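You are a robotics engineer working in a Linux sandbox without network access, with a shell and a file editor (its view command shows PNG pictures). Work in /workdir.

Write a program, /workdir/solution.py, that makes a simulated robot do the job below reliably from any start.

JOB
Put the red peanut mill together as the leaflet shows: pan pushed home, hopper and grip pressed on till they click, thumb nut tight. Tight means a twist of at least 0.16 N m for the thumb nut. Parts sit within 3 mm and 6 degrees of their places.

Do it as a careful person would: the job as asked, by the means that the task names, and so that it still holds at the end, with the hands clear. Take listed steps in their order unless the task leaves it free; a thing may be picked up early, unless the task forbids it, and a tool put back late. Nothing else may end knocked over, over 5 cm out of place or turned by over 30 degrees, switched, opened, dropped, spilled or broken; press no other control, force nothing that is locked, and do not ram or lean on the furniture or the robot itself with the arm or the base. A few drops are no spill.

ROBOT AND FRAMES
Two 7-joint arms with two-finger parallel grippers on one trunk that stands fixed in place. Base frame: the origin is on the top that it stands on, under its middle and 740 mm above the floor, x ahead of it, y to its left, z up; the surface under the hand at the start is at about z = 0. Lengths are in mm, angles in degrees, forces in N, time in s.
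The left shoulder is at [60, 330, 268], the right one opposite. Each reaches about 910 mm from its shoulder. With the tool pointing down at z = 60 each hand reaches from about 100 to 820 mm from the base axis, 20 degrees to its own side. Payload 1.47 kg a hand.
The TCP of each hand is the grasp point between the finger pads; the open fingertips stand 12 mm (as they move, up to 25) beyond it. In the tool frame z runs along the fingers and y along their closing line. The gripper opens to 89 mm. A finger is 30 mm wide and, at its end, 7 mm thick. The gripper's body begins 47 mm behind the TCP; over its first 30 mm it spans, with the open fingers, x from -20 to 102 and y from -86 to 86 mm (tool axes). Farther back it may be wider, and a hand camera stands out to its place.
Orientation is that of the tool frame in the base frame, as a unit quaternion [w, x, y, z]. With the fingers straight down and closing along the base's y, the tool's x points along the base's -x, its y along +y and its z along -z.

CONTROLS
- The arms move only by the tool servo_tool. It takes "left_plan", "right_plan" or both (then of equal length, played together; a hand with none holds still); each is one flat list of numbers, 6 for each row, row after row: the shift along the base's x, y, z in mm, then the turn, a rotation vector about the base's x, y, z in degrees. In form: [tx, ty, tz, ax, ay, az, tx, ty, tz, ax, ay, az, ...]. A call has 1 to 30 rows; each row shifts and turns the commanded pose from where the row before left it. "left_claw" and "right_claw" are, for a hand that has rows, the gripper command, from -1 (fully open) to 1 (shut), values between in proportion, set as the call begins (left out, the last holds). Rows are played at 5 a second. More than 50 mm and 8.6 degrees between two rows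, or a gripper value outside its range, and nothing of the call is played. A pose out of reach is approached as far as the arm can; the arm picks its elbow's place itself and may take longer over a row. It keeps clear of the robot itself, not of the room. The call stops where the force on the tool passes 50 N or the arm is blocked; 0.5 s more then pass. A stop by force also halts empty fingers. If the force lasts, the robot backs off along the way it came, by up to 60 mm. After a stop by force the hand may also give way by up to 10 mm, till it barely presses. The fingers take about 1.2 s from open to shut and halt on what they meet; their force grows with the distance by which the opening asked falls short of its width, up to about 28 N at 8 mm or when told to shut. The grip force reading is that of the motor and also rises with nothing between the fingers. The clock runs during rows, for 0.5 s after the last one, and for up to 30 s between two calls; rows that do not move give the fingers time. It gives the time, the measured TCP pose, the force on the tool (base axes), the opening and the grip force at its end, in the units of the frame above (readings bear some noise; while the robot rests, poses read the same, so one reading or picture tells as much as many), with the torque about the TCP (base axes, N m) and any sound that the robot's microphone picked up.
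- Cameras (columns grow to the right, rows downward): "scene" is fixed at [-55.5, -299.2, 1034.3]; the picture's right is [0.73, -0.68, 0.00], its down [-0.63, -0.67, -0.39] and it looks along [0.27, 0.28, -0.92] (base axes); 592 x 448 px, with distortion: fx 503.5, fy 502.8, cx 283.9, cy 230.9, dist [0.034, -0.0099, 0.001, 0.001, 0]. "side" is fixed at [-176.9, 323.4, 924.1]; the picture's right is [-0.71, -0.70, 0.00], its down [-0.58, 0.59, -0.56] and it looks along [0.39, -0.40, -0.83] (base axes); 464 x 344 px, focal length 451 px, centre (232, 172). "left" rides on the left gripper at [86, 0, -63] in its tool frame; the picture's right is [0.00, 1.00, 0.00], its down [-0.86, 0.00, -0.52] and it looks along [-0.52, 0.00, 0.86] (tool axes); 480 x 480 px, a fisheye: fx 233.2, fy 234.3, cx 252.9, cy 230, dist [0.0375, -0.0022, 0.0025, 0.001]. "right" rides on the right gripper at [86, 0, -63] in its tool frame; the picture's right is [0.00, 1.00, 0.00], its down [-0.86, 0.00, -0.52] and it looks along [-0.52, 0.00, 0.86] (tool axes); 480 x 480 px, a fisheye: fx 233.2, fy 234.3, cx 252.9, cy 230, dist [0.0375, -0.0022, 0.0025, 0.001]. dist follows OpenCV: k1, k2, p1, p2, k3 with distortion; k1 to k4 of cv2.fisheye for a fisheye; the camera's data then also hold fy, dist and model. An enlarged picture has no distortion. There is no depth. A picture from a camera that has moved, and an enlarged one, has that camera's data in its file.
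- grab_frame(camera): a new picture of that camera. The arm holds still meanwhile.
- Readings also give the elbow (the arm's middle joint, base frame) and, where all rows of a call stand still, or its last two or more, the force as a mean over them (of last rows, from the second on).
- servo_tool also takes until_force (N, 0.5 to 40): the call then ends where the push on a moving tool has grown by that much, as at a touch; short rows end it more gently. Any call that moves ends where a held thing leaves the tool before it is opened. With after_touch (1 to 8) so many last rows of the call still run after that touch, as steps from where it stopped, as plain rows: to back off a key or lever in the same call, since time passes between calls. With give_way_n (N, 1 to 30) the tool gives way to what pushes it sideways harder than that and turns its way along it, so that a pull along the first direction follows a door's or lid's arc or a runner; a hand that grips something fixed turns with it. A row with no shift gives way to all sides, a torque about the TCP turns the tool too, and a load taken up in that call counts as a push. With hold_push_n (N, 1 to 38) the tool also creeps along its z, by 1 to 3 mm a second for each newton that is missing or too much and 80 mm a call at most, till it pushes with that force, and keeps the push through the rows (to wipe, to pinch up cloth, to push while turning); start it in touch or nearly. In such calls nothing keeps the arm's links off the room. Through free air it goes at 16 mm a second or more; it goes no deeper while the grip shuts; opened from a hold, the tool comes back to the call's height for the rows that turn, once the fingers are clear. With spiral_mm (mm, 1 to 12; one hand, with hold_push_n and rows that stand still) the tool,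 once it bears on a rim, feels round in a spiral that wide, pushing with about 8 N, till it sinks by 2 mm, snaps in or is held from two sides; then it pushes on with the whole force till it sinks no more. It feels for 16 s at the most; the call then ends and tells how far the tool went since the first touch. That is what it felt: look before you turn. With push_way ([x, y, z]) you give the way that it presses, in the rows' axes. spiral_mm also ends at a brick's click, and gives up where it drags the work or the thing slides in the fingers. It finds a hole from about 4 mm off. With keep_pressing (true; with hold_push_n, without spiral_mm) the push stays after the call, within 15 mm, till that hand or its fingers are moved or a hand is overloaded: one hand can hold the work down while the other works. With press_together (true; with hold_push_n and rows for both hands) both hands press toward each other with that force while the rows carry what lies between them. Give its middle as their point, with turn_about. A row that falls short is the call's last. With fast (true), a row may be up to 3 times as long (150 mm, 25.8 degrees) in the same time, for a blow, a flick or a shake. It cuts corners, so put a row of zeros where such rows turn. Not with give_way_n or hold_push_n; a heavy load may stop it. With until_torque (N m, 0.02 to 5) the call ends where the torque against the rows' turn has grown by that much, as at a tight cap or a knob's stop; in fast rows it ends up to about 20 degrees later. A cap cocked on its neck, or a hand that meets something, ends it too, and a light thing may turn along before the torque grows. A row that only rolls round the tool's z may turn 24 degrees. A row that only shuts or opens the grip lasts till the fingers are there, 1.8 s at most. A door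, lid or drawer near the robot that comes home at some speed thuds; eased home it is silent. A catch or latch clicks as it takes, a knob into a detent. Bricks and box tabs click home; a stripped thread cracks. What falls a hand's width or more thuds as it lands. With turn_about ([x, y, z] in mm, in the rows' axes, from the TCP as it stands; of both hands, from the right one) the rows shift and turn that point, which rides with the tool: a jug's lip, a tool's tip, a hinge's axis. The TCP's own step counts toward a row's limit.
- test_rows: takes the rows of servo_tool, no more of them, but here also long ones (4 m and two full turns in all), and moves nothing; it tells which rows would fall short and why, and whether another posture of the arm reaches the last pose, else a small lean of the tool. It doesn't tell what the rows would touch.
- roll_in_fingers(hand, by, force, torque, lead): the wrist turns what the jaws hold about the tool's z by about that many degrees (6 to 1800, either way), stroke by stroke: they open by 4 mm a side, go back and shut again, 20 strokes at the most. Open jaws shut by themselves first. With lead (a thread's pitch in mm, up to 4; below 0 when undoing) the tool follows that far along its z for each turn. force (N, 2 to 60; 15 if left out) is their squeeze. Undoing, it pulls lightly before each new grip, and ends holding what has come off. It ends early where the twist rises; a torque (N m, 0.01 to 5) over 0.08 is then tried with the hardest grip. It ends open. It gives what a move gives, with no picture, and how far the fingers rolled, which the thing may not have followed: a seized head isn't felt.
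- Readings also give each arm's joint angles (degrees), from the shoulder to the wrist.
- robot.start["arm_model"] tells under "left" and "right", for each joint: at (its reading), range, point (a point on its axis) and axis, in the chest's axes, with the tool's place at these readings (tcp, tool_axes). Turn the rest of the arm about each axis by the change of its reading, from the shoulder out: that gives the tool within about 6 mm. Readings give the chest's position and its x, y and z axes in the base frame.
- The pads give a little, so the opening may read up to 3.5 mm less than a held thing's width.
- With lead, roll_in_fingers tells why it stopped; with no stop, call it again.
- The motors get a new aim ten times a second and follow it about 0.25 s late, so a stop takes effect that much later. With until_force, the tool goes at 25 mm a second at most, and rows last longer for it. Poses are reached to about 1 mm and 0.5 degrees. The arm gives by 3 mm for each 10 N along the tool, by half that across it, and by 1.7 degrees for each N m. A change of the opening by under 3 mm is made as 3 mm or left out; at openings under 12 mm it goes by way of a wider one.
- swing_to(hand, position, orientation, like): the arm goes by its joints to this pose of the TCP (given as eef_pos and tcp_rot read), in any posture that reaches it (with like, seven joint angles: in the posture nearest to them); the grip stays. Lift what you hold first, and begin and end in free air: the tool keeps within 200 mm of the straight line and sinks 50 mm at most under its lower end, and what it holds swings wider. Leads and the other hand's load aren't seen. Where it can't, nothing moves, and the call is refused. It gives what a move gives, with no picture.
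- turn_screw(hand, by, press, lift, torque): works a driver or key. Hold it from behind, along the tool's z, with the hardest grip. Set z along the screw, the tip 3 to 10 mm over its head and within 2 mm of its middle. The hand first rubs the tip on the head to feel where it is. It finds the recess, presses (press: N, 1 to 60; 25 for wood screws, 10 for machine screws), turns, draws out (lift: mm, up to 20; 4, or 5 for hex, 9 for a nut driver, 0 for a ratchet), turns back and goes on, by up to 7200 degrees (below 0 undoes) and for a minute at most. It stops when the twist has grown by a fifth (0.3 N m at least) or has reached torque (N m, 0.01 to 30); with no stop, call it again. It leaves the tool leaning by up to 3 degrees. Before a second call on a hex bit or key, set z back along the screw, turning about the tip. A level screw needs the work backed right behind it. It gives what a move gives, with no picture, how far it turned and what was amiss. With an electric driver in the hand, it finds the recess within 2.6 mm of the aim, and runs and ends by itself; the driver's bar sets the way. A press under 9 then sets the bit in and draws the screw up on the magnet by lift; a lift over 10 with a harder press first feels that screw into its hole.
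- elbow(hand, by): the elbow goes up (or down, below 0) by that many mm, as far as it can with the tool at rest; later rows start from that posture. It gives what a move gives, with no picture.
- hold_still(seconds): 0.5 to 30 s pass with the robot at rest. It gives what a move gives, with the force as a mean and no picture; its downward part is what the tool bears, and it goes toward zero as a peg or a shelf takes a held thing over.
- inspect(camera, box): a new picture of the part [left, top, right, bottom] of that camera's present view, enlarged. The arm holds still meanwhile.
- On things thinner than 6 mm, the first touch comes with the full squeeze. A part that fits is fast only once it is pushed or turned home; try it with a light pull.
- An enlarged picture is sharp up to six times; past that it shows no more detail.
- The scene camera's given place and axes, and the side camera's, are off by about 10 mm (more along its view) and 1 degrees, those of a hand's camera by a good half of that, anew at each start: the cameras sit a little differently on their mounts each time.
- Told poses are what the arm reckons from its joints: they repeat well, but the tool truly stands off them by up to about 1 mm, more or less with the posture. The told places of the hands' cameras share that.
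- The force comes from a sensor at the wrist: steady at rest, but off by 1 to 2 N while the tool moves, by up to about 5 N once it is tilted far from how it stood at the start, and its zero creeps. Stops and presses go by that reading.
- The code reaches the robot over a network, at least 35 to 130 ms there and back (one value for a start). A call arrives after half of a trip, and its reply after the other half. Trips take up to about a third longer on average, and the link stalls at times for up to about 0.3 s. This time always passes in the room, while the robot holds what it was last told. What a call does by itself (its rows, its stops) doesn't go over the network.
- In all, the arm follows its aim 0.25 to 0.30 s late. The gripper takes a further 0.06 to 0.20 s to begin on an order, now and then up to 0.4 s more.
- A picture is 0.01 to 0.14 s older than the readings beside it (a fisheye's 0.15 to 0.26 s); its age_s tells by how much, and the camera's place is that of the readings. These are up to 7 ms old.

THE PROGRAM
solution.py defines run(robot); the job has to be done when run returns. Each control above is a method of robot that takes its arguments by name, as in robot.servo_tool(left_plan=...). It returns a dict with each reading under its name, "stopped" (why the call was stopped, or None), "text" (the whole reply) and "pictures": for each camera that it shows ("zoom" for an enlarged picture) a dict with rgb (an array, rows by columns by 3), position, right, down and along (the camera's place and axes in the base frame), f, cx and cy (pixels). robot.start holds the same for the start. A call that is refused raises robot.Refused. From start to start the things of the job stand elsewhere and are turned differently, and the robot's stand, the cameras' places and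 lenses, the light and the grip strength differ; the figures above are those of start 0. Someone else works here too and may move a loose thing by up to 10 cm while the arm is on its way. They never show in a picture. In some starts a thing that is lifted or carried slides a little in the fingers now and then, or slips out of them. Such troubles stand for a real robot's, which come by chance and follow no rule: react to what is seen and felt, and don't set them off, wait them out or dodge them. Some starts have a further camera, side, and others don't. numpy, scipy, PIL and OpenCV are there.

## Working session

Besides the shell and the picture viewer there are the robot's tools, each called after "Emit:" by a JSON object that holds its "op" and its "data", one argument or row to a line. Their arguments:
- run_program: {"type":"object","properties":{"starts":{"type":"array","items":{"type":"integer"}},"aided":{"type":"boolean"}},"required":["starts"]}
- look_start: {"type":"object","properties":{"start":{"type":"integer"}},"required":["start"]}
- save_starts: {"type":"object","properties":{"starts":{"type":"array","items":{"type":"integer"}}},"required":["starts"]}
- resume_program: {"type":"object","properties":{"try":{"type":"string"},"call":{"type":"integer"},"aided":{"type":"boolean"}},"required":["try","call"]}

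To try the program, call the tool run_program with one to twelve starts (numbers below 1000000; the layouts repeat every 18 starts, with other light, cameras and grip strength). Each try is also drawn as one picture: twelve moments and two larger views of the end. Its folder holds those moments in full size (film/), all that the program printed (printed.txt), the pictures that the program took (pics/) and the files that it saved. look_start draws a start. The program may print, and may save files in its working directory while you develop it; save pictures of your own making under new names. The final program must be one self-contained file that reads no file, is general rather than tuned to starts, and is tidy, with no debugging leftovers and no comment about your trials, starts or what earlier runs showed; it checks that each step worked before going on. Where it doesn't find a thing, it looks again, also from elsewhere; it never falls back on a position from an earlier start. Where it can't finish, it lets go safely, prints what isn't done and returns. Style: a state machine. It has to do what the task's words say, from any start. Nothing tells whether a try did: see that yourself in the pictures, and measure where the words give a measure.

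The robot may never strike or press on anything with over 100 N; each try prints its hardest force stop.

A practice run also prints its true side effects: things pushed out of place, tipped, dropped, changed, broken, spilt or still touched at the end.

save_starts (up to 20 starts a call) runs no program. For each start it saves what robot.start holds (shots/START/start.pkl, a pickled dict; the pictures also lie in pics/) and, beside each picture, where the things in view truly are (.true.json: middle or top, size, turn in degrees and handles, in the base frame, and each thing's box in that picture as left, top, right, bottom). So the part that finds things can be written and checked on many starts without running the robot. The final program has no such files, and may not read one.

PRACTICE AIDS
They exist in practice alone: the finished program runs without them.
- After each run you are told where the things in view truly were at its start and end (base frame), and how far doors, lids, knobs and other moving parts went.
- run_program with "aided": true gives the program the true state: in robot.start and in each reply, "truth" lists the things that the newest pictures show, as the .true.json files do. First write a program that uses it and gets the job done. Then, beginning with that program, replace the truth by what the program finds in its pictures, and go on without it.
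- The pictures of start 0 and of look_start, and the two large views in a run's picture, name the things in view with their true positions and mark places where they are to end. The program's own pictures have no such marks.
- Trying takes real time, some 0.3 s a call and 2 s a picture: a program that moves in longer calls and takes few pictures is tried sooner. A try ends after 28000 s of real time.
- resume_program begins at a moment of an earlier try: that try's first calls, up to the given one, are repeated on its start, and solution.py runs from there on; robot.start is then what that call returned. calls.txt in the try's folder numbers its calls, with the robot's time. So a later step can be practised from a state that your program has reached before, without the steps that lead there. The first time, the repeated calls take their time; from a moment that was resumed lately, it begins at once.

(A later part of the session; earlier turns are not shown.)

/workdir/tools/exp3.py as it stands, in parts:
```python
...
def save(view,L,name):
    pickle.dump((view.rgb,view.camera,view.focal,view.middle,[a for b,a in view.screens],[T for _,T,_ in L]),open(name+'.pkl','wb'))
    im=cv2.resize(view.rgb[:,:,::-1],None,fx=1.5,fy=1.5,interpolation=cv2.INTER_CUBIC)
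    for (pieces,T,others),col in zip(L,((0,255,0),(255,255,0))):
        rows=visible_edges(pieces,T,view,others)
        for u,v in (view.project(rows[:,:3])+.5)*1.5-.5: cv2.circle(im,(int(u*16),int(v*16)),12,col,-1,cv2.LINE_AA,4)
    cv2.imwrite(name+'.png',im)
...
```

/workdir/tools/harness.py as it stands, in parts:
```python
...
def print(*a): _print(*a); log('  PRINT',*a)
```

View /workdir/runs/061_start153/film.png

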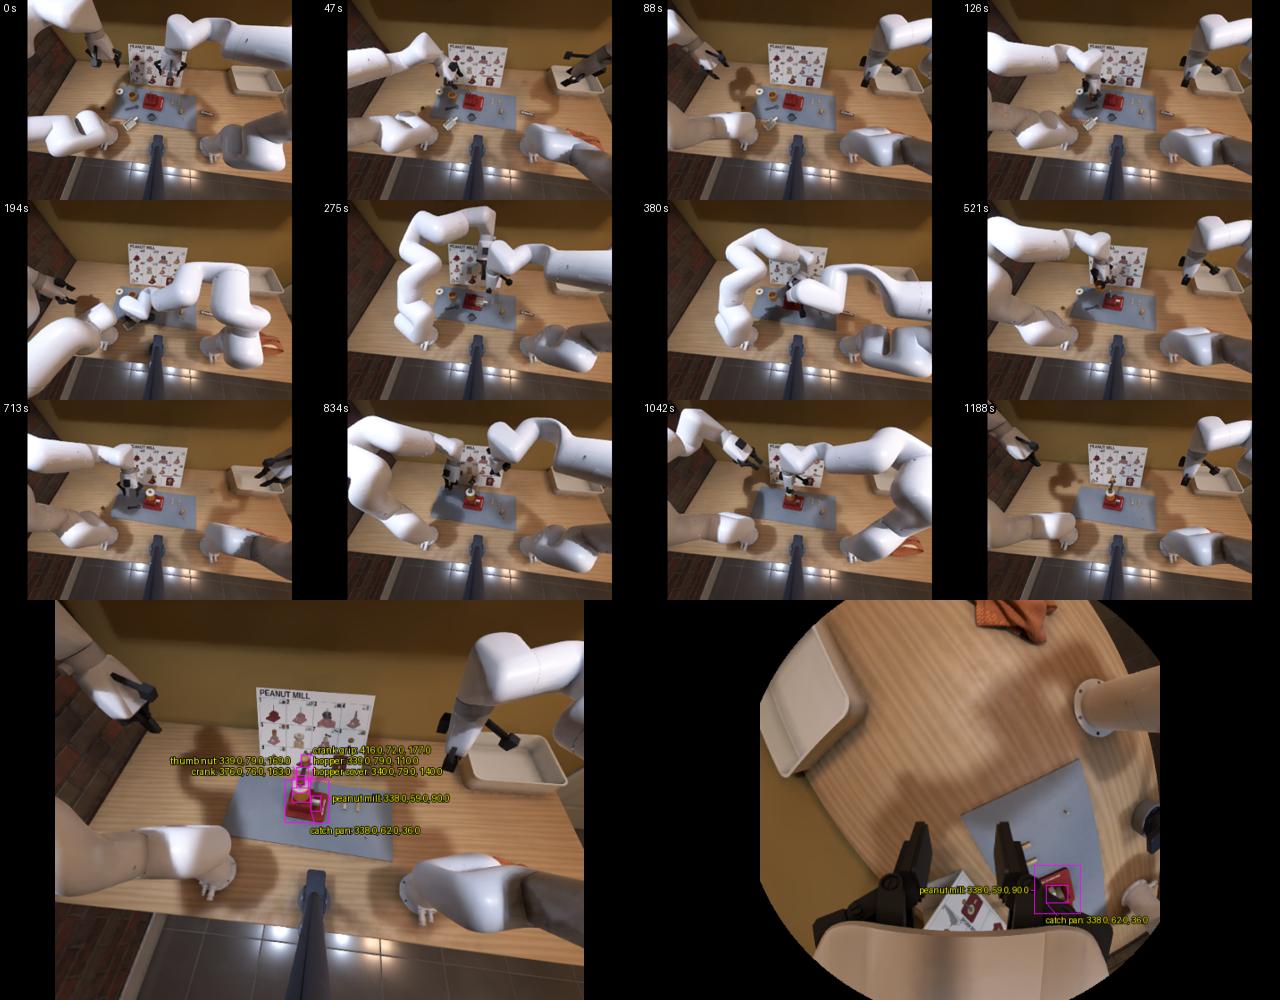

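```bash
cd /workdir && python - <<'E'
from PIL import Image, ImageDraw
import glob
ds=sorted(glob.glob('runs/061_*'))
W,H=400,340
M=Image.new('RGB',(W*4,H*3))
for i,d in enumerate(ds):
    f=sorted(glob.glob(d+'/film/*.png'))[-1]
    im=Image.open(f).convert('RGB')
    w,h=im.size
    im=im.resize((W,H),Image.LANCZOS)
    ImageDraw.Draw(im).text((4,4),d[-3:],fill=(255,255,0))
    M.paste(im,((i%4)*W,(i//4)*H))
M.save('/tmp/ends061.png')
print(w,h)
E
grep -n "met something" -B25 -A12 solution.py | sed -n 1,120p; head -50 runs/061_start153/calls.txt; ls runs/061_start153/pics | wc -l
```

```text
640 400
1936-        return self.rig.tool(hand) @ inv(self.load[hand].pose)
1937-
1938-    def confirm(self, hand, name, place):
1939-        """Where a part lies, by a look from the hand that is about to take it."""
1940-        body, things = BODIES[name], self.world.things(name)
1941-        views = [self.rig.look(hand, apply(place, body.centre), body.radius + 15)]
1942-        fit = best_fit(body, [place], views, (2.5, 2.5, 0.4, 0.7, 0.7, 2.5), things)
1943-        if fit.points < 60:
1944-            return place
1945-        if fit.score < 0.42:
1946-            rival = best_fit(body, [place], views, (12, 12, 0.4, 0.7, 0.7, 12), things)
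1947-            if fit.score < 0.25 or rival.beats(fit, 0.08):
1948-                raise Trouble(f"the {name} isn't where it was")
1949-        return fit.pose
1950-
1951-    def take(self, options, place):
1952-        """Shuts a hand on a part; tells which hand."""
1953-        option = self.begin(options, lambda option: option.detail.width + GAPE)
1954-        hand, grasp = option.hand, option.detail
1955-        self.exits[hand] = []
1956-        for station in (1, 2):
1957-            place = self.confirm(hand, grasp.name, place)
1958-            way = approach(place @ grasp.pose)
1959-            self.exits[hand].append(way[station - 1])
1960-            if self.creep(hand, way[station]):
1961:                raise Trouble(f"the {hand} hand met something on its way to the {grasp.name}")
1962-        self.rig.jaws(hand, 0)
1963-        if not self.spans(hand, grasp):
1964-            self.rig.jaws(hand, grasp.width + GAPE)
1965-            raise Trouble(f"the {hand} hand didn't get a good hold of the {grasp.name}")
1966-        self.load[hand] = grasp
1967-        return hand
1968-
1969-    def lift(self, hand):
1970-        """Raises the part just taken till it is clear of whatever may lie about."""
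1971-        top, near = self.exits[hand]
1972-        poses = np.array([blend(near, top, share) for share in np.linspace(0.1, 1, 10)])
1973-        room = room_among(self.world.hazards(True), carried(poses, self.balls(hand)))
--
2323-        options = self.planner.picks(name, place, self.planner.seating(name))
2324-        if not options or options[0].cost > 7 or self.setbacks[name]:
2325-            options = cheapest(options + self.planner.detours(name, place, 3 + 3 * self.repeats[name, "set_down"]))
2326-        self.last_seen[name] = apply(place, BODIES[name].centre)
2327-        try:
2328-            self.hand = hand = self.take(options, place)
2329-        except Blocked:
2330-            return self.nudge
2331-        del self.world.loose[name]
2332-        way = [*self.exits[hand], self.rig.tool(hand)]
2333-        self.lift(hand)
2334-        try:
2335-            self.check_hold(hand)
2336-        except Slipped:
2337-            return self.lower(way)
2338-        return self.carry
2339-
2340-    def nudge(self):
2341-        """Shoves a part that can't be taken as it lies."""
2342-        name, place = self.part, self.world.loose[self.part]
2343-        option = self.begin(self.planner.nudges(name), lambda option: 0)
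2344-        hand, (above, ready, end) = option.hand, option.way
2345-        self.confirm(hand, name, place)
2346-        self.exits[hand] = [above]
2347-        if self.creep(hand, ready):
2348:            raise Trouble(f"the {hand} hand met something on its way to the {name}")
2349-        self.exits[hand].append(ready)
2350-        self.creep(hand, end)
2351-        place = pose(self.rig.tool(hand)[:3, 3] - ready[:3, 3]) @ place
2352-        self.withdraw(hand)
2353-        return self.find_again(place)
2354-
2355-    def carry(self):
2356-        """Brings the part over the mill, if it is held so that it can go in."""
2357-        options = self.planner.fittings(self.hand, self.load[self.hand])
2358-        if not options or options[0].cost > 6 + 3 * self.repeats[self.part, "set_down"]:
2359-            return self.set_down
2360-        try:
--
2363-            return self.set_down
2364-        return self.insert
2365-
2366-    def set_down(self):
2367-        """Stands the part on a free spot, to be taken anew."""
2368-        self.bring(self.planner.set_downs(self.hand, self.load[self.hand]), False)
2369-        return self.lower(self.tool_for(self.path))
2370-
2371-    def put_down(self):
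2372-        """Lowers a part that has slipped in the fingers onto a free spot, by feel alone."""
2373-        hand = self.hand
2374-        self.free_hands()
2375-        if not self.load[hand]:
2376-            return self.recover
2377-        self.creep(hand, shift(z=35) @ self.rig.tool(hand))
2378-        return self.lower(self.begin(self.planner.set_downs(hand, self.load[hand])).way)
2379-
2380-    def insert(self):
2381-        """Lines the part up just short of its place and eases it in."""
2382-        hand, name, way = self.hand, self.part, inward(self.part)
2383-        (entry, gate, stop), end = self.path[:3], self.path[-1]
2384-        length = back = (stop - gate)[:3, 3] @ way
2385-        self.exits[hand] = [self.tool_for(entry)]
2386-        if self.creep(hand, self.tool_for(gate)):
2387-            self.check_hold(hand)
2388:            raise Trouble("it met something on its way to the mill")
2389-        self.exits[hand].append(self.tool_for(gate))
2390-        zero = self.rig.wrench(hand)
2391-        for across, along, spin in TRIES:
2392-            self.line_up(raised(stop, -way * back))
2393-            aim = raised(stop @ turn(EZ, spin), across * EX + along * np.cross(way, EX))
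2394-            steps = [d for d in np.arange(-1, back - 1, 2)[::-1] if d < 7 or d > length - 17 or d % 16 == 15]
2395-            self.ease(hand, [self.tool_for(raised(aim, -way * d)) for d in steps], self.seat()[:3, :3] @ way, 3)
2396-            self.check_hold(hand)
2397-            short = (stop - inv(self.seat()) @ self.held(hand))[:3, 3] @ way
2398-            if short < 1.5 + CATCH * (name in CLICKS):
2399-                break
2400-            back = min(length, short + 4)
--
2421-        point = apply(world.mill @ places[0], (0, 0, 20) if name == "pan" else BODIES[name].centre)
2422-        views, self.cameras = [self.rig.look(hand, point, 80) for hand in self.cameras], []
2423-        fit = self.fit_in_mill(views, point, places)
1 1.4 s swing_to
2 3.0 s swing_to
3 5.6 s swing_to
4 8.3 s swing_to
5 9.4 s hold_still
6 9.4 s inspect
7 12.4 s swing_to
8 13.5 s hold_still
9 13.5 s inspect
10 16.2 s swing_to
11 17.2 s hold_still
12 17.3 s inspect
13 19.6 s swing_to
14 20.7 s hold_still
15 20.7 s inspect
16 23.4 s swing_to
17 24.5 s hold_still
18 24.5 s inspect
19 27.5 s swing_to
20 28.6 s hold_still
21 28.6 s inspect
22 31.1 s swing_to
23 32.2 s hold_still
24 32.2 s inspect
25 34.6 s swing_to
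26 35.6 s hold_still
27 35.7 s inspect
28 47.0 s swing_to
29 48.0 s hold_still
30 48.1 s inspect
31 49.9 s swing_to
32 50.9 s hold_still
33 51.0 s inspect
34 54.7 s swing_to
35 55.8 s hold_still
36 55.8 s inspect
37 57.7 s swing_to
38 58.7 s hold_still
39 58.8 s inspect
40 61.3 s swing_to
41 62.9 s swing_to
42 65.5 s swing_to
43 68.1 s swing_to
44 69.1 s hold_still
45 69.2 s inspect
46 72.3 s swing_to
47 75.2 s swing_to
48 76.2 s hold_still
49 76.3 s inspect
50 80.5 s swing_to
272
```

View /tmp/ends061.png

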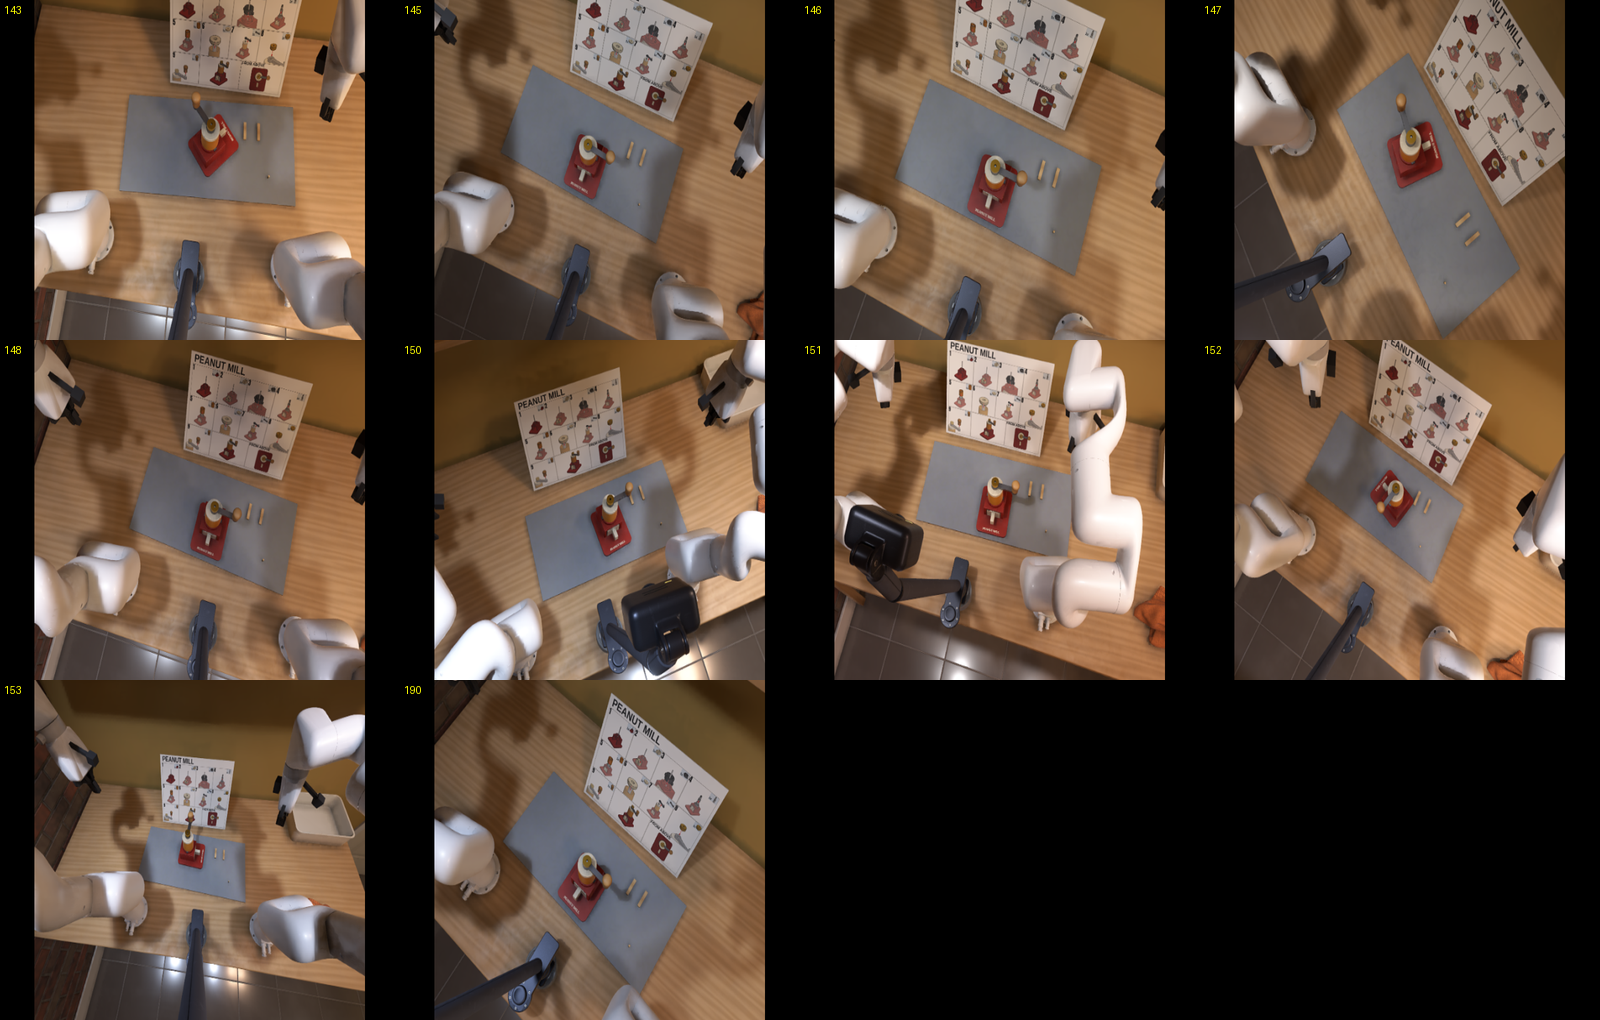

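```bash
cd /workdir && cp solution.py final_061.py && cp -r src src_061 && sed -n 1,560p solution.py
```

```text
"""Assembles the peanut mill as its leaflet shows.

Lengths are in mm, angles in degrees, poses are 4 x 4 matrices in the robot's base frame.
"""
import contextlib
import functools
import itertools
from collections import Counter, namedtuple

import cv2
import numpy as np
from scipy.linalg import block_diag
from scipy.ndimage import map_coordinates
from scipy.optimize import least_squares
from scipy.spatial.transform import Rotation

HANDS = ("left", "right")
EX, EY, EZ = np.eye(3)


def other(hand):
    return HANDS[hand == "left"]


def side(hand):
    return 1 if hand == "left" else -1


# ---------------------------------------------------------------- poses

def unit(v):
    v = np.asarray(v, float)
    return v / (np.linalg.norm(v, axis=-1, keepdims=True) + 1e-12)


def pose(position=(0, 0, 0), rotation=None):
    T = np.eye(4)
    T[:3, 3] = position
    if rotation is not None:
        T[:3, :3] = rotation
    return T


def shift(x=0.0, y=0.0, z=0.0):
    return pose((x, y, z))


def turn(axis, degrees, about=(0, 0, 0)):
    R = Rotation.from_rotvec(unit(axis) * degrees, degrees=True).as_matrix()
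    return pose(np.asarray(about, float) - R @ about, R)


def inv(T):
    return pose(-T[:3, :3].T @ T[:3, 3], T[:3, :3].T)


def apply(T, points):
    return np.asarray(points, float) @ T[:3, :3].T + T[:3, 3]


def rotvec(R):
    return Rotation.from_matrix(R[..., :3, :3]).as_rotvec(degrees=True)


def twist(x):
    """The pose of a shift and a rotation vector in radians."""
    return pose(x[:3], Rotation.from_rotvec(x[3:6]).as_matrix())


def angle(a, b):
    return float(np.degrees(np.arccos(np.clip(unit(a) @ unit(b), -1, 1))))


def heading(v):
    return float(np.degrees(np.arctan2(v[1], v[0])))


def wrap(degrees, period=360):
    return (degrees + period / 2) % period - period / 2


def gap(A, B):
    """The distance and the angle between two poses."""
    return (float(np.linalg.norm(A[:3, 3] - B[:3, 3])),
            float(np.linalg.norm(rotvec(A[:3, :3] @ B[:3, :3].T))))


def blend(A, B, s):
    R = Rotation.from_rotvec(s * rotvec(B[:3, :3] @ A[:3, :3].T), degrees=True).as_matrix()
    return pose(A[:3, 3] + s * (B[:3, 3] - A[:3, 3]), R @ A[:3, :3])


def tool_down(position, yaw=0.0, lean=0.0):
    """Fingers down; the camera looks toward yaw, and the tips lean that way."""
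    return pose(position) @ turn(EZ, yaw) @ turn(EY, 180 - lean)


# ---------------------------------------------------------------- solid shapes

SMOOTH = np.cos(np.radians(21))


def arc(radius, start=0.0, end=360.0, centre=(0, 0), count=None):
    count = count or max(4, int(abs(end - start) / 10) + 1)
    a = np.radians(np.linspace(start, end, count, endpoint=abs(end - start) < 360))
    return np.c_[np.cos(a), np.sin(a)] * radius + centre


def rectangle(x0, x1, y0, y1):
    return np.array([(x0, y0), (x1, y0), (x1, y1), (x0, y1)], float)


def along_loop(loop, spacing):
    """Evenly spaced points of a closed polygon, and its direction there."""
    steps = np.roll(loop, -1, 0) - loop
    ends = np.cumsum(np.linalg.norm(steps, axis=1))
    count = max(4, int(ends[-1] / spacing))
    s = (np.arange(count) + 0.5) * ends[-1] / count
    i = np.searchsorted(ends, s)
    return loop[i] + steps[i] - unit(steps[i]) * (ends[i] - s)[:, None], unit(steps[i])


def corners(loop):
    steps = unit(np.roll(loop, -1, 0) - loop)
    return loop[np.sum(steps * np.roll(steps, 1, 0), 1) < SMOOTH]


class Outline:
    """The signed distance to a flat figure: one polygon less the others."""

    def __init__(self, loops):
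        self.loops = [np.asarray(loop, float) for loop in loops]
        self.low, self.high = self.loops[0].min(0) - 12, self.loops[0].max(0) + 12
        self.cell = max(0.2, (self.high - self.low).max() / 700)
        mask = np.zeros(np.ceil((self.high - self.low) / self.cell).astype(int)[::-1] + 1, np.uint8)
        for i, loop in enumerate(self.loops):
            cv2.fillPoly(mask, [np.round((loop - self.low) / self.cell * 16).astype(np.int32)], int(i == 0), shift=4)
        outside, inside = (cv2.distanceTransform(m, cv2.DIST_L2, 0) for m in (1 - mask, mask))
        self.field = (outside - inside + mask) * self.cell

    def distance(self, uv):
        near = np.clip(uv, self.low, self.high)
        value = map_coordinates(self.field, ((near - self.low) / self.cell).T[::-1], order=1, mode="nearest")
        beyond = np.maximum(np.abs(uv - (self.low + self.high) / 2) - (self.high - self.low) / 2 + 12, 0)
        return np.where(np.any(near != uv, 1), np.maximum(value, np.hypot(*beyond.T)), value)


class Prism:
    def __init__(self, loops, bottom, top, edges=True):
        self.outline, self.bottom, self.top, self.edges = Outline(loops), bottom, top, edges
        self.box = np.r_[self.outline.low + 12, bottom], np.r_[self.outline.high - 12, top]

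    def distance(self, p):
        a, b = self.outline.distance(p[:, :2]), np.maximum(self.bottom - p[:, 2], p[:, 2] - self.top)
        return np.where((a > 0) & (b > 0), np.hypot(a, b), np.maximum(a, b))

    def creases(self, spacing):
        """Rows of a point and the edge's direction."""
        heights = along_loop(np.array([(0, self.bottom), (0, self.top)], float), spacing)[0][:, 1]
        for loop in self.outline.loops:
            points, ways = along_loop(loop, spacing)
            yield from ([*p, z, *w, 0] for z in (self.bottom, self.top) for p, w in zip(points, ways))
            yield from ([*c, z, 0, 0, 1] for c in corners(loop) for z in heights[:len(heights) // 2])

    def contours(self, eye, spacing):
        return np.zeros((0, 6))


class Lathe:
    """A counter-clockwise profile of (radius, height), spun about an upright axis."""

    def __init__(self, profile, centre=(0, 0), edges=True):
        self.profile, self.centre, self.edges = np.array(profile, float), np.array(centre, float), edges
        self.outline = Outline([np.where(self.profile == (0, np.nan), -3, self.profile)])
        radius, top = self.profile.max(0)
        self.box = np.r_[self.centre - radius, self.profile[:, 1].min()], np.r_[self.centre + radius, top]

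    def distance(self, p):
        return self.outline.distance(np.c_[np.hypot(*(p[:, :2] - self.centre).T), p[:, 2]])

    def creases(self, spacing):
        for radius, z in corners(self.profile):
            if radius:
                ring = arc(1, count=max(12, int(2 * np.pi * radius / spacing)))
                yield from ([*(self.centre + radius * c), z, -c[1], c[0], 0] for c in ring)

    def contours(self, eye, spacing):
        """Where the surface turns away from the eye."""
        points, ways = along_loop(self.profile, spacing)
        keep = (points[:, 0] > 0) & (ways[:, 1] > 0.05)
        (r, z), (nz, nr) = points[keep].T, (ways[keep] * (-1, 1)).T
        side = eye[:2] - self.centre
        cos = (nr * r - nz * (eye[2] - z)) / (nr * np.hypot(*side) + 1e-9)
        r, z, nr, nz, cos = (np.tile(v[np.abs(cos) < 1], 2) for v in (r, z, nr, nz, cos))
        a = np.arctan2(side[1], side[0]) + np.arccos(cos) * np.repeat((1, -1), len(cos) // 2)
        out = np.c_[np.cos(a), np.sin(a)]
        p = np.c_[self.centre + out * r[:, None], z]
        rows = [np.c_[p, unit(np.cross(np.c_[out * nr[:, None], nz], p - eye))]]
        steps = unit(np.roll(self.profile, -1, 0) - self.profile)
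        for (r, z), below, above in zip(self.profile, np.roll(steps, 1, 0), steps):
            if r and SMOOTH <= below @ above:
                out = arc(1, count=int(2 * np.pi * r / spacing))
                p = np.c_[self.centre + out * r, np.full(len(out), z)]
                facing = [np.sum(np.c_[out * w[1], np.full(len(out), -w[0])] * (eye - p), 1) for w in (below, above)]
                rows.append(np.c_[p, -out[:, 1], out[:, 0], 0 * p[:, 2]][facing[0] * facing[1] < 0])
        return np.vstack(rows)


def block(x0, x1, y0, y1, z0, z1, edges=True):
    return Prism([rectangle(x0, x1, y0, y1)], z0, z1, edges)


class Body:
    """A union of shapes, with the edges that it shows to a camera."""

    def __init__(self, shapes, spacing=1.5):
        self.shapes, self.spacing = shapes, spacing
        self.low = np.min([s.box[0] for s in shapes], 0)
        self.high = np.max([s.box[1] for s in shapes], 0)
        self.centre, self.radius = (self.low + self.high) / 2, np.linalg.norm(self.high - self.low) / 2
        rows = np.array([row for s in shapes if s.edges for row in s.creases(spacing)], float).reshape(-1, 6)
        a = unit(np.cross(rows[:, 3:], (0.36, 0.48, 0.8)))
        ring = arc(max(0.9, spacing / 4), 3, 363, count=32)
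        around = rows[:, None, :3] + ring[:, :1] * a[:, None] + ring[:, 1:] * np.cross(rows[:, 3:], a)[:, None]
        filled = (self.distance(around.reshape(-1, 3), 2) < 0.08).reshape(-1, 32).sum(1)
        self.creases = rows[(np.abs(filled - 17) > 2) & (filled < 29)]

    def distance(self, p, limit=60.0):
        """The signed distance of points, cut off at the limit."""
        d = np.full(len(p), float(limit))
        close = np.flatnonzero(np.all((p > self.low - limit) & (p < self.high + limit), 1))
        for shape in self.shapes if len(close) else ():
            near = close[np.all((p[close] > shape.box[0] - limit) & (p[close] < shape.box[1] + limit), 1)]
            if len(near):
                d[near] = np.minimum(d[near], shape.distance(p[near]))
        return d

    def lowest(self, at):
        return apply(at, self.creases[:, :3])[:, 2].min()

    def hides(self, points, eye, depth=0.35):
        """Whether the body lies between each point and the eye."""
        ways = unit(eye - points)
        middle = np.sum((self.centre - points) * ways, 1)
        half = np.sqrt(np.maximum(0, self.radius ** 2 + middle ** 2 - np.sum((self.centre - points) ** 2, 1)))
        first = np.maximum(middle - half, 0.6)
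        last = np.minimum(middle + half, np.linalg.norm(eye - points, axis=1) - 12)
        hit = np.flatnonzero((half > 0) & (last > first))
        s = first[hit, None] + (last - first)[hit, None] * np.linspace(0, 1, 48) ** 1.5
        samples = points[hit, None] + s[..., None] * ways[hit, None]
        hidden = np.zeros(len(points), bool)
        hidden[hit] = (self.distance(samples.reshape(-1, 3), 1) < -depth).reshape(-1, 48).any(1)
        return hidden

    def edges(self, eye):
        """Rows of a point and a direction, whether they are hidden or not."""
        return np.vstack([self.creases] + [s.contours(eye, self.spacing) for s in self.shapes if s.edges])

# ---------------------------------------------------------------- the mill, its parts and its surroundings
# A part's origin is on its underside, on its axis. The mill's front is its -y.

BOARD_TOP = 8.0
ROD_TOP = 164.5
CRANK_THROW = 75.0


def mill_body():
    plate = np.vstack([arc(14, a, a + 90, c) for a, c in
                       ((0, (48, 41)), (90, (-48, 41)), (180, (-48, -81)), (270, (48, -81)))])
    wall = np.array([(27.3, 36), (27.3, -33), (30.3, -40), (39, -40), (39, 43)])
    outlets = [arc(4.5, centre=c, count=20) for c in arc(14.5, count=4)]
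    socket = np.vstack([arc(33, 10.1, 169.9, count=20), arc(26.1, 167.2, 12.8, count=20)])
    return Body([Prism([plate], 0, 10), Prism([np.vstack([wall, wall[::-1] * (-1, 1)])], 10, 54),
                 Prism([rectangle(-39, 39, -40, 43)] + outlets, 54, 62),
                 Prism([socket], 62, 74), Prism([-socket], 62, 74),
                 Lathe([(0, 62), (3, 62), (3, ROD_TOP - 1), (2, ROD_TOP), (0, ROD_TOP)])], 2.5)


def pan_body():
    outer = [(-26, 0), (26, 0), (26, 72), (23, 75), (-23, 75), (-26, 72)]
    return Body([Prism([outer, rectangle(-23.1, 23.1, 3, 71)], 4, 36), Prism([outer], 0, 4),
                 block(-7, 7, -30, 0, 9, 35)], 2.0)


def auger_body():
    return Body([Lathe([(3.3, 0), (16.2, 0), (17.2, 1), (17.2, 4), (9.4, 24), (9.4, 81.3), (3.3, 81.3)]),
                 Lathe([(3.3, 81), (6.6, 81), (6.6, 91), (3.3, 91)], edges=False),
                 Lathe([(4, 28), (15.3, 28), (15.3, 55), (4, 55)], edges=False)])


def crank_body():
    outline = np.vstack([arc(14.5, 28.9, 331.1, count=30), arc(11, -140.5, 140.5, (CRANK_THROW, 0), count=28)])
    return Body([Prism([outline, rectangle(-6.8, 6.8, -6.8, 6.8)], 0, 10),
                 Lathe([(0, 10), (4, 10), (4, 24.8), (2.8, 26), (0, 26)], (CRANK_THROW, 0))])


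RING = Body([Lathe([(18, 0), (24.5, 0), (25.5, 1), (25.5, 22.8), (24.3, 24), (21.4, 24)])])
LUGS = Body([block(25.3, 33.6, -5, 5, 0, 11.2), block(-33.6, -25.3, -5, 5, 0, 11.2)], 1.0)

BODIES = {
    "mill": mill_body(),
    "pan": pan_body(),
    "burr": Body(RING.shapes + [block(24, 33.6, -5, 5, 0, 11.2), block(-33.6, -24, -5, 5, 0, 11.2)]),
    "auger": auger_body(),
    "hopper": Body([Lathe([(25.9, 0), (29.5, 0), (29.5, 56), (25.9, 56)])], 2.0),
    "cover": Body([Lathe([(10, 0), (24.4, 0), (25.4, 1), (25.4, 7), (29.5, 7), (29.5, 16.5), (28, 18), (10, 18)])]),
    "crank": crank_body(),
    "nut": Body([Lathe([(3.3, 0), (9, 0), (9, 4), (13.4, 4), (13.4, 15), (3.3, 15)])], 1.0),
    "grip": Body([Lathe([(0, 17), (4.3, 17), (4.3, 0), (12, 0), (12, 18), (14.5, 24), (14.5, 30.5), (13.6, 33.2),
                         (12, 35.2), (9.6, 36.6), (6, 38), (0, 38)])], 1.0),
    "board": Body([block(-310, 310, -140, 140, 0, BOARD_TOP)], 12.0),
    "fittings": Body([block(125, 135, 30, 80, BOARD_TOP, 16), block(175, 185, 30, 80, BOARD_TOP, 16),
                      Lathe([(0, BOARD_TOP), (2.8, BOARD_TOP), (2.8, 24), (0, 24)], (215, -70))]),
    "leaflet": Body([Prism([[(0, 0), (193, 0), (150, 263), (146, 265)]], -210, 210)], 12.0),
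}

# The square at the auger's top, which takes the crank.
SQUARE = Body([block(-6.5, 6.5, -6.5, 6.5, 81.3, 89.8), block(-5.3, 5.3, -5.3, 5.3, 89, 91)], 0.6)

# The table, the robot's stand and the feet of its arms with the room that it leaves round them, in the base frame.
TABLE = Body([block(-90, 900, -900, 900, -40, 0, False)])
STAND = Body([Lathe([(0, 0), (52, 0), (52, 50), (36, 76), (24, 100), (0, 100)]), block(-115, 80, -27, 27, 100, 121),
              Lathe([(0, 120), (20, 120), (24, 300), (45, 700), (0, 700)], (-14, 0))], 4.0)
FOOT = Body([Lathe([(0, 0), (66, 0), (66, 320), (0, 320)])], 4.0)
FEET = np.array([(60, 330, 0), (60, -330, 0)], float)

# Where each part belongs, in the mill's frame.
SEATS = {"mill": shift(), "pan": shift(0, -39, 10), "burr": shift(z=62), "auger": shift(z=62), "hopper": shift(z=74),
         "cover": shift(z=123), "crank": shift(z=143.3), "nut": shift(z=154), "grip": shift(CRANK_THROW, 0, 154)}


# ---------------------------------------------------------------- the gripper, in the tool's frame

FULL_OPENING = 88.8
FINGER = Body([block(-15.5, 15.5, 0.3, 7.5, -38, 0.3, False), block(-12, 12, 6, 13, -50, -7, False),
               block(-15, 15, 3, 45, -85, -38, False)])
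PALM = Body([block(-26, 33, -56, 56, -150, -44, False)])


def fingertip(opening):
    """How far the fingertips stand beyond the TCP."""
    return float(np.sqrt(54.7 ** 2 - (opening / 2 - 9.4) ** 2) - 30)


def gripper_screens(tool, opening):
    finger = shift(0, opening / 2, fingertip(opening))
    return [(FINGER, tool @ finger), (FINGER, tool @ turn(EZ, 180) @ finger), (PALM, tool)]


# ---------------------------------------------------------------- pictures and pose fitting

# How well a model's edges match a picture where the thing isn't; more than that is evidence.
CHANCE = 0.25


class View:
    """A picture with its camera's pose, and what of the robot stands in front of the lens."""

    def __init__(self, picture, camera, screens=()):
        self.rgb, self.camera, self.screens = picture["rgb"], camera, list(screens)
        self.focal = np.array([picture["f"], picture.get("fy", picture["f"])])
        self.middle = np.array([picture["cx"], picture["cy"]])
        self.fisheye = picture["dist"] if picture.get("model") == "fisheye" else None
        self.cache = {}

    @property
    def eye(self):
        return self.camera[:3, 3]

    def project(self, points):
        p = (np.atleast_2d(points) - self.eye) @ self.camera[:3, :3]
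        if self.fisheye is None:
            return p[:, :2] / np.maximum(p[:, 2:], 1) * self.focal + self.middle
        r = np.hypot(p[:, 0], p[:, 1]) + 1e-9
        t = np.arctan2(r, p[:, 2])
        bent = t * np.polyval([*self.fisheye[::-1], 1], t * t)
        return p[:, :2] * (bent / r)[:, None] * self.focal + self.middle

    def covers(self, uv, border=3):
        inside = np.all((uv > border) & (uv < np.array(self.rgb.shape[1::-1]) - 1 - border), 1)
        if self.fisheye is not None:
            inside &= np.linalg.norm((uv - self.middle) / self.focal, axis=1) < 1.08
        return inside

    def scale(self, point):
        """Pixels for each mm at a point."""
        return self.focal[0] / np.linalg.norm(point - self.eye)

    def tones(self):
        return np.log(self.rgb.astype(np.float32) + 30)

    def slopes(self, blur):
        """The picture's gradients and their noise."""
        if blur not in self.cache:
            smooth = cv2.GaussianBlur(self.tones(), (0, 0), blur)
            gx, gy = (cv2.Sobel(smooth, cv2.CV_32F, *d, scale=blur / 8) for d in ((1, 0), (0, 1)))
            noise = np.median(np.sqrt(np.sum(gx[::3, ::3] ** 2 + gy[::3, ::3] ** 2, 2)))
            self.cache[blur] = gx, gy, float(np.clip(noise, 0.003, 0.012))
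        return self.cache[blur]

    def profiles(self, uv, normals, offsets, blur):
        """How clear an edge crosses each normal at each offset, from 0 to 1."""
        gx, gy, noise = self.slopes(blur)
        at = (uv[:, None] + offsets[:, None] * normals[:, None]).astype(np.float32)
        gx, gy = (cv2.remap(g, at, None, cv2.INTER_LINEAR) for g in (gx, gy))
        nx, ny = normals.T[:, :, None, None]
        across, along = np.sum((gx * nx + gy * ny) ** 2, 2), np.sum((gx * ny - gy * nx) ** 2, 2)
        strength = np.sqrt(np.maximum(0, across - 4 * along - noise ** 2))
        return np.sqrt(across), strength / (strength + 4 * noise)


def visible_edges(pieces, T, view, others=(), most=900):
    """Edge points and directions, in the base frame, of pieces (body, pose) that move with T."""
    placed = [(body, T @ at) for body, at in pieces]
    found = []
    for body, at in placed:
        rows = body.edges(apply(inv(at), view.eye))
        points, ways = apply(at, rows[:, :3]), rows[:, 3:] @ at[:3, :3].T
        keep = np.flatnonzero(view.covers(view.project(points)) &
                              (np.abs(np.sum(unit(points - view.eye) * ways, 1)) < 0.97))
        keep = keep[np.linspace(0, len(keep) - 1, min(most, len(keep))).astype(int)]
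        for cover, where in placed + list(others) + view.screens:
            back = inv(where)
            keep = keep[~cover.hides(apply(back, points[keep]), apply(back, view.eye))]
        found.append(np.c_[points, ways][keep])
    return np.vstack(found)


class Trace:
    """The edges that one view shows near a model's edges, and how the model's edges move with its pose."""

    def __init__(self, view, rows, pivot, reach):
        points = rows[:, :3]
        self.scale = view.scale(points.mean(0))
        self.uv = view.project(points)
        flow = np.stack([view.project(points + 0.1 * e) - self.uv for e in np.eye(3)], 2) * 10
        self.normals = unit(np.einsum("nij,nj->ni", flow, rows[:, 3:]))[:, ::-1] * (1, -1)
        push = np.einsum("ni,nij->nj", self.normals, flow)
        self.jacobian = np.c_[push, np.cross(points - pivot, push)]
        span = max(4.0, reach * self.scale)
        self.step = 2.0 if span > 45 else 1.0
        self.offsets = np.arange(-np.ceil(span / self.step), np.ceil(span / self.step) + 1) * self.step
        height, clear = view.profiles(self.uv, self.normals, self.offsets, 1.8 if span > 45 else 1.1)
        before, here, after = height[:, :-2], height[:, 1:-1], height[:, 2:]
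        peak = (here > before) & (here >= after)
        self.peaks = np.pad(clear[:, 1:-1] * peak, ((0, 0), (1, 1)))
        exact = self.offsets[1:-1] + self.step * (after - before) / (2 * np.maximum(2 * here - before - after, 1e-9))
        best = np.argsort(-self.peaks[:, 1:-1], 1)[:, :7]
        self.places = np.take_along_axis(exact * peak, best, 1)
        self.weights = np.take_along_axis(self.peaks[:, 1:-1], best, 1)

    def merits(self, moves, width):
        """For many small moves of the model, how near its edges come to those of the picture."""
        near = np.exp(-0.5 * ((self.offsets[:, None, None] - self.places) / max(width * self.scale, 1)) ** 2)
        table = (near * self.weights).max(2)
        table[[0, -1]] = 0
        index = np.clip(np.rint((moves @ self.jacobian.T - self.offsets[0]) / self.step), 0, len(table) - 1)
        return table[index.astype(int), np.arange(table.shape[1])].mean(1)

    def pull(self, move, width):
        """The weight and the miss in pixels of each edge point."""
        miss = self.places - (self.jacobian @ move)[:, None]
        width = max(width * self.scale, 0.7)
        near = self.weights * np.exp(-0.5 * (miss / width) ** 2)
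        total = near.sum(1) + 1e-9
        return total / (total + 0.15) / (width ** 2 + 1), np.sum(near * miss, 1) / total

    def support(self, move):
        """How well the picture bears out all the edges, and those of the direction that it bears out least."""
        miss = self.places - (self.jacobian @ move)[:, None]
        borne = (self.weights * np.exp(-0.5 * (miss / max(0.4 * self.scale, 0.9)) ** 2)).max(1)
        shares = (self.normals @ arc(1, 0, 157.5, count=8).T) ** 4 + 1e-9
        return borne.mean(), np.min(borne @ shares / shares.sum(0))


class Fit:
    """The pose at which a model's edges match those of some views."""

    def __init__(self, pieces, guess, views, spread, others=(), pivot=None, play=0.5, frame=np.eye(4)):
        """spread: how far the guess may be off, in mm along and degrees about the axes of the frame."""
        self.pose, self.scores, self.information = guess, [0.0], np.zeros((6, 6))
        self.score = self.weakest = self.points = self.evidence = 0
        centre = pieces[0][0].centre if pivot is None else pivot
        sigma = np.r_[spread[:3], np.radians(spread[3:])] + 1e-4
        wide = min(30.0, 2 * (sigma[:3].max() + 0.6 * pieces[0][0].radius * sigma[3:].max()))
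        scatter = np.kron(np.eye(2), frame[:3, :3]) * sigma
        prior = np.linalg.inv(scatter @ scatter.T)
        stages = (max(wide, 4.0), 250), (max(wide / 3, 3.0), 400), (2.5, 700), (1.5, 900)
        for stage, (reach, most) in enumerate(stages):
            self.pivot = apply(self.pose, centre)
            seen = [(view, visible_edges(pieces, self.pose, view, others, most)) for view in views]
            traces = [Trace(view, rows, self.pivot, reach) for view, rows in seen if len(rows) > 12]
            if not traces:
                return
            off = np.r_[self.pivot - apply(guess, centre), np.radians(rotvec(self.pose @ inv(guess)))]
            if stage < 2:
                move = self.explore(traces, off, prior, scatter / (1 + 1.5 * stage), reach)
                moves = self.settle(traces, move, off, prior, play, (reach / 12, reach / 20))
            else:
                moves = self.settle(traces, np.zeros(6), off, prior, play, (reach / 3.5, reach / 5, reach / 8))
            self.pose = pose(self.pivot) @ twist(moves[0]) @ pose(-self.pivot) @ self.pose
        supports = np.array([trace.support(move) for trace, move in zip(traces, moves[1:])])
        counts = [len(trace.uv) for trace in traces]
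        self.scores, self.points = supports[:, 0], sum(counts)
        self.score, self.weakest = np.average(supports, 0, np.minimum(counts, 100))
        self.evidence = (self.scores - CHANCE) @ counts / len(views)

    def beats(self, rival, margin):
        """Whether this fit has more evidence than another, by a margin for each edge point."""
        return self.evidence > rival.evidence + margin * rival.points / len(rival.scores)

    @staticmethod
    def explore(traces, off, prior, scatter, reach):
        """A random search that narrows down on the best moves."""
        random = np.random.default_rng(0)
        best = np.zeros((1, 6))
        for count, narrow, width in ((1500, 1.0, 1 / 7), (700, 0.35, 1 / 11), (500, 0.15, 1 / 18)):
            moves = np.vstack([best, best[np.arange(count) % len(best)] +
                               random.normal(size=(count, 6)) @ scatter.T * narrow])
            merit = np.mean([trace.merits(moves, reach * width) for trace in traces], 0)
            best = moves[np.argsort(0.002 * np.sum((moves + off) @ prior * (moves + off), 1) - merit)[:20]]
        return best[0]

    def settle(self, traces, move, off, prior, play, widths):
        """Weighted least squares; each camera may stand off its told place by about the play."""
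        size = 6 + 3 * len(traces)
        x = np.r_[move, np.zeros(size - 6)]
        prior = block_diag(prior, np.eye(size - 6) / (play if len(traces) > 1 else 1e-3) ** 2)
        maps = [np.c_[np.eye(6), np.eye(6, 3) @ np.eye(3, size - 6, 3 * i)] for i in range(len(traces))]
        for width in np.repeat(widths, 4):
            H, g = np.zeros((size, size)), np.zeros(size)
            for trace, M in zip(traces, maps):
                weight, miss = trace.pull(M @ x, width)
                J = trace.jacobian @ M
                H, g = H + 0.4 * J.T @ (J * weight[:, None]), g + 0.4 * J.T @ (weight * miss)
            x = x + np.linalg.solve(H + prior, g - prior @ (x + np.r_[off, np.zeros(size - 6)]))
        self.information = H[:6, :6]
        return [x[:6]] + [M @ x for M in maps]


def shows_through(body, place, views, things):
    """Whether the views show edges of other things that the body would hide if it were there."""
    back, supports = inv(place), []
    moves = [np.r_[offset, 0, 0, 0] for offset in itertools.product((-1, 0, 1), repeat=3)]
    for view in views:
        rows = visible_edges(things, np.eye(4), view)
        rows = rows[body.hides(apply(back, rows[:, :3]), apply(back, view.eye), 1.5)]
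        if len(rows) > 40:
            trace = Trace(view, rows, place[:3, 3], 3)
            supports.append(max(trace.support(move)[0] for move in moves))
    return sum(supports) > (CHANCE + 0.03) * len(supports)


def solve_mount(sightings, mount, mill):
    """A camera's true pose on its hand and the mill's pose, from the mill's fits in views from several sides.

    A sighting is the tool's pose and the fit that was made with the camera on the given mount.
    """
    def unpack(x):
        return mount @ twist(x[:6]), pose(x[6:9]) @ mill @ turn(EZ, np.degrees(x[9]))
```

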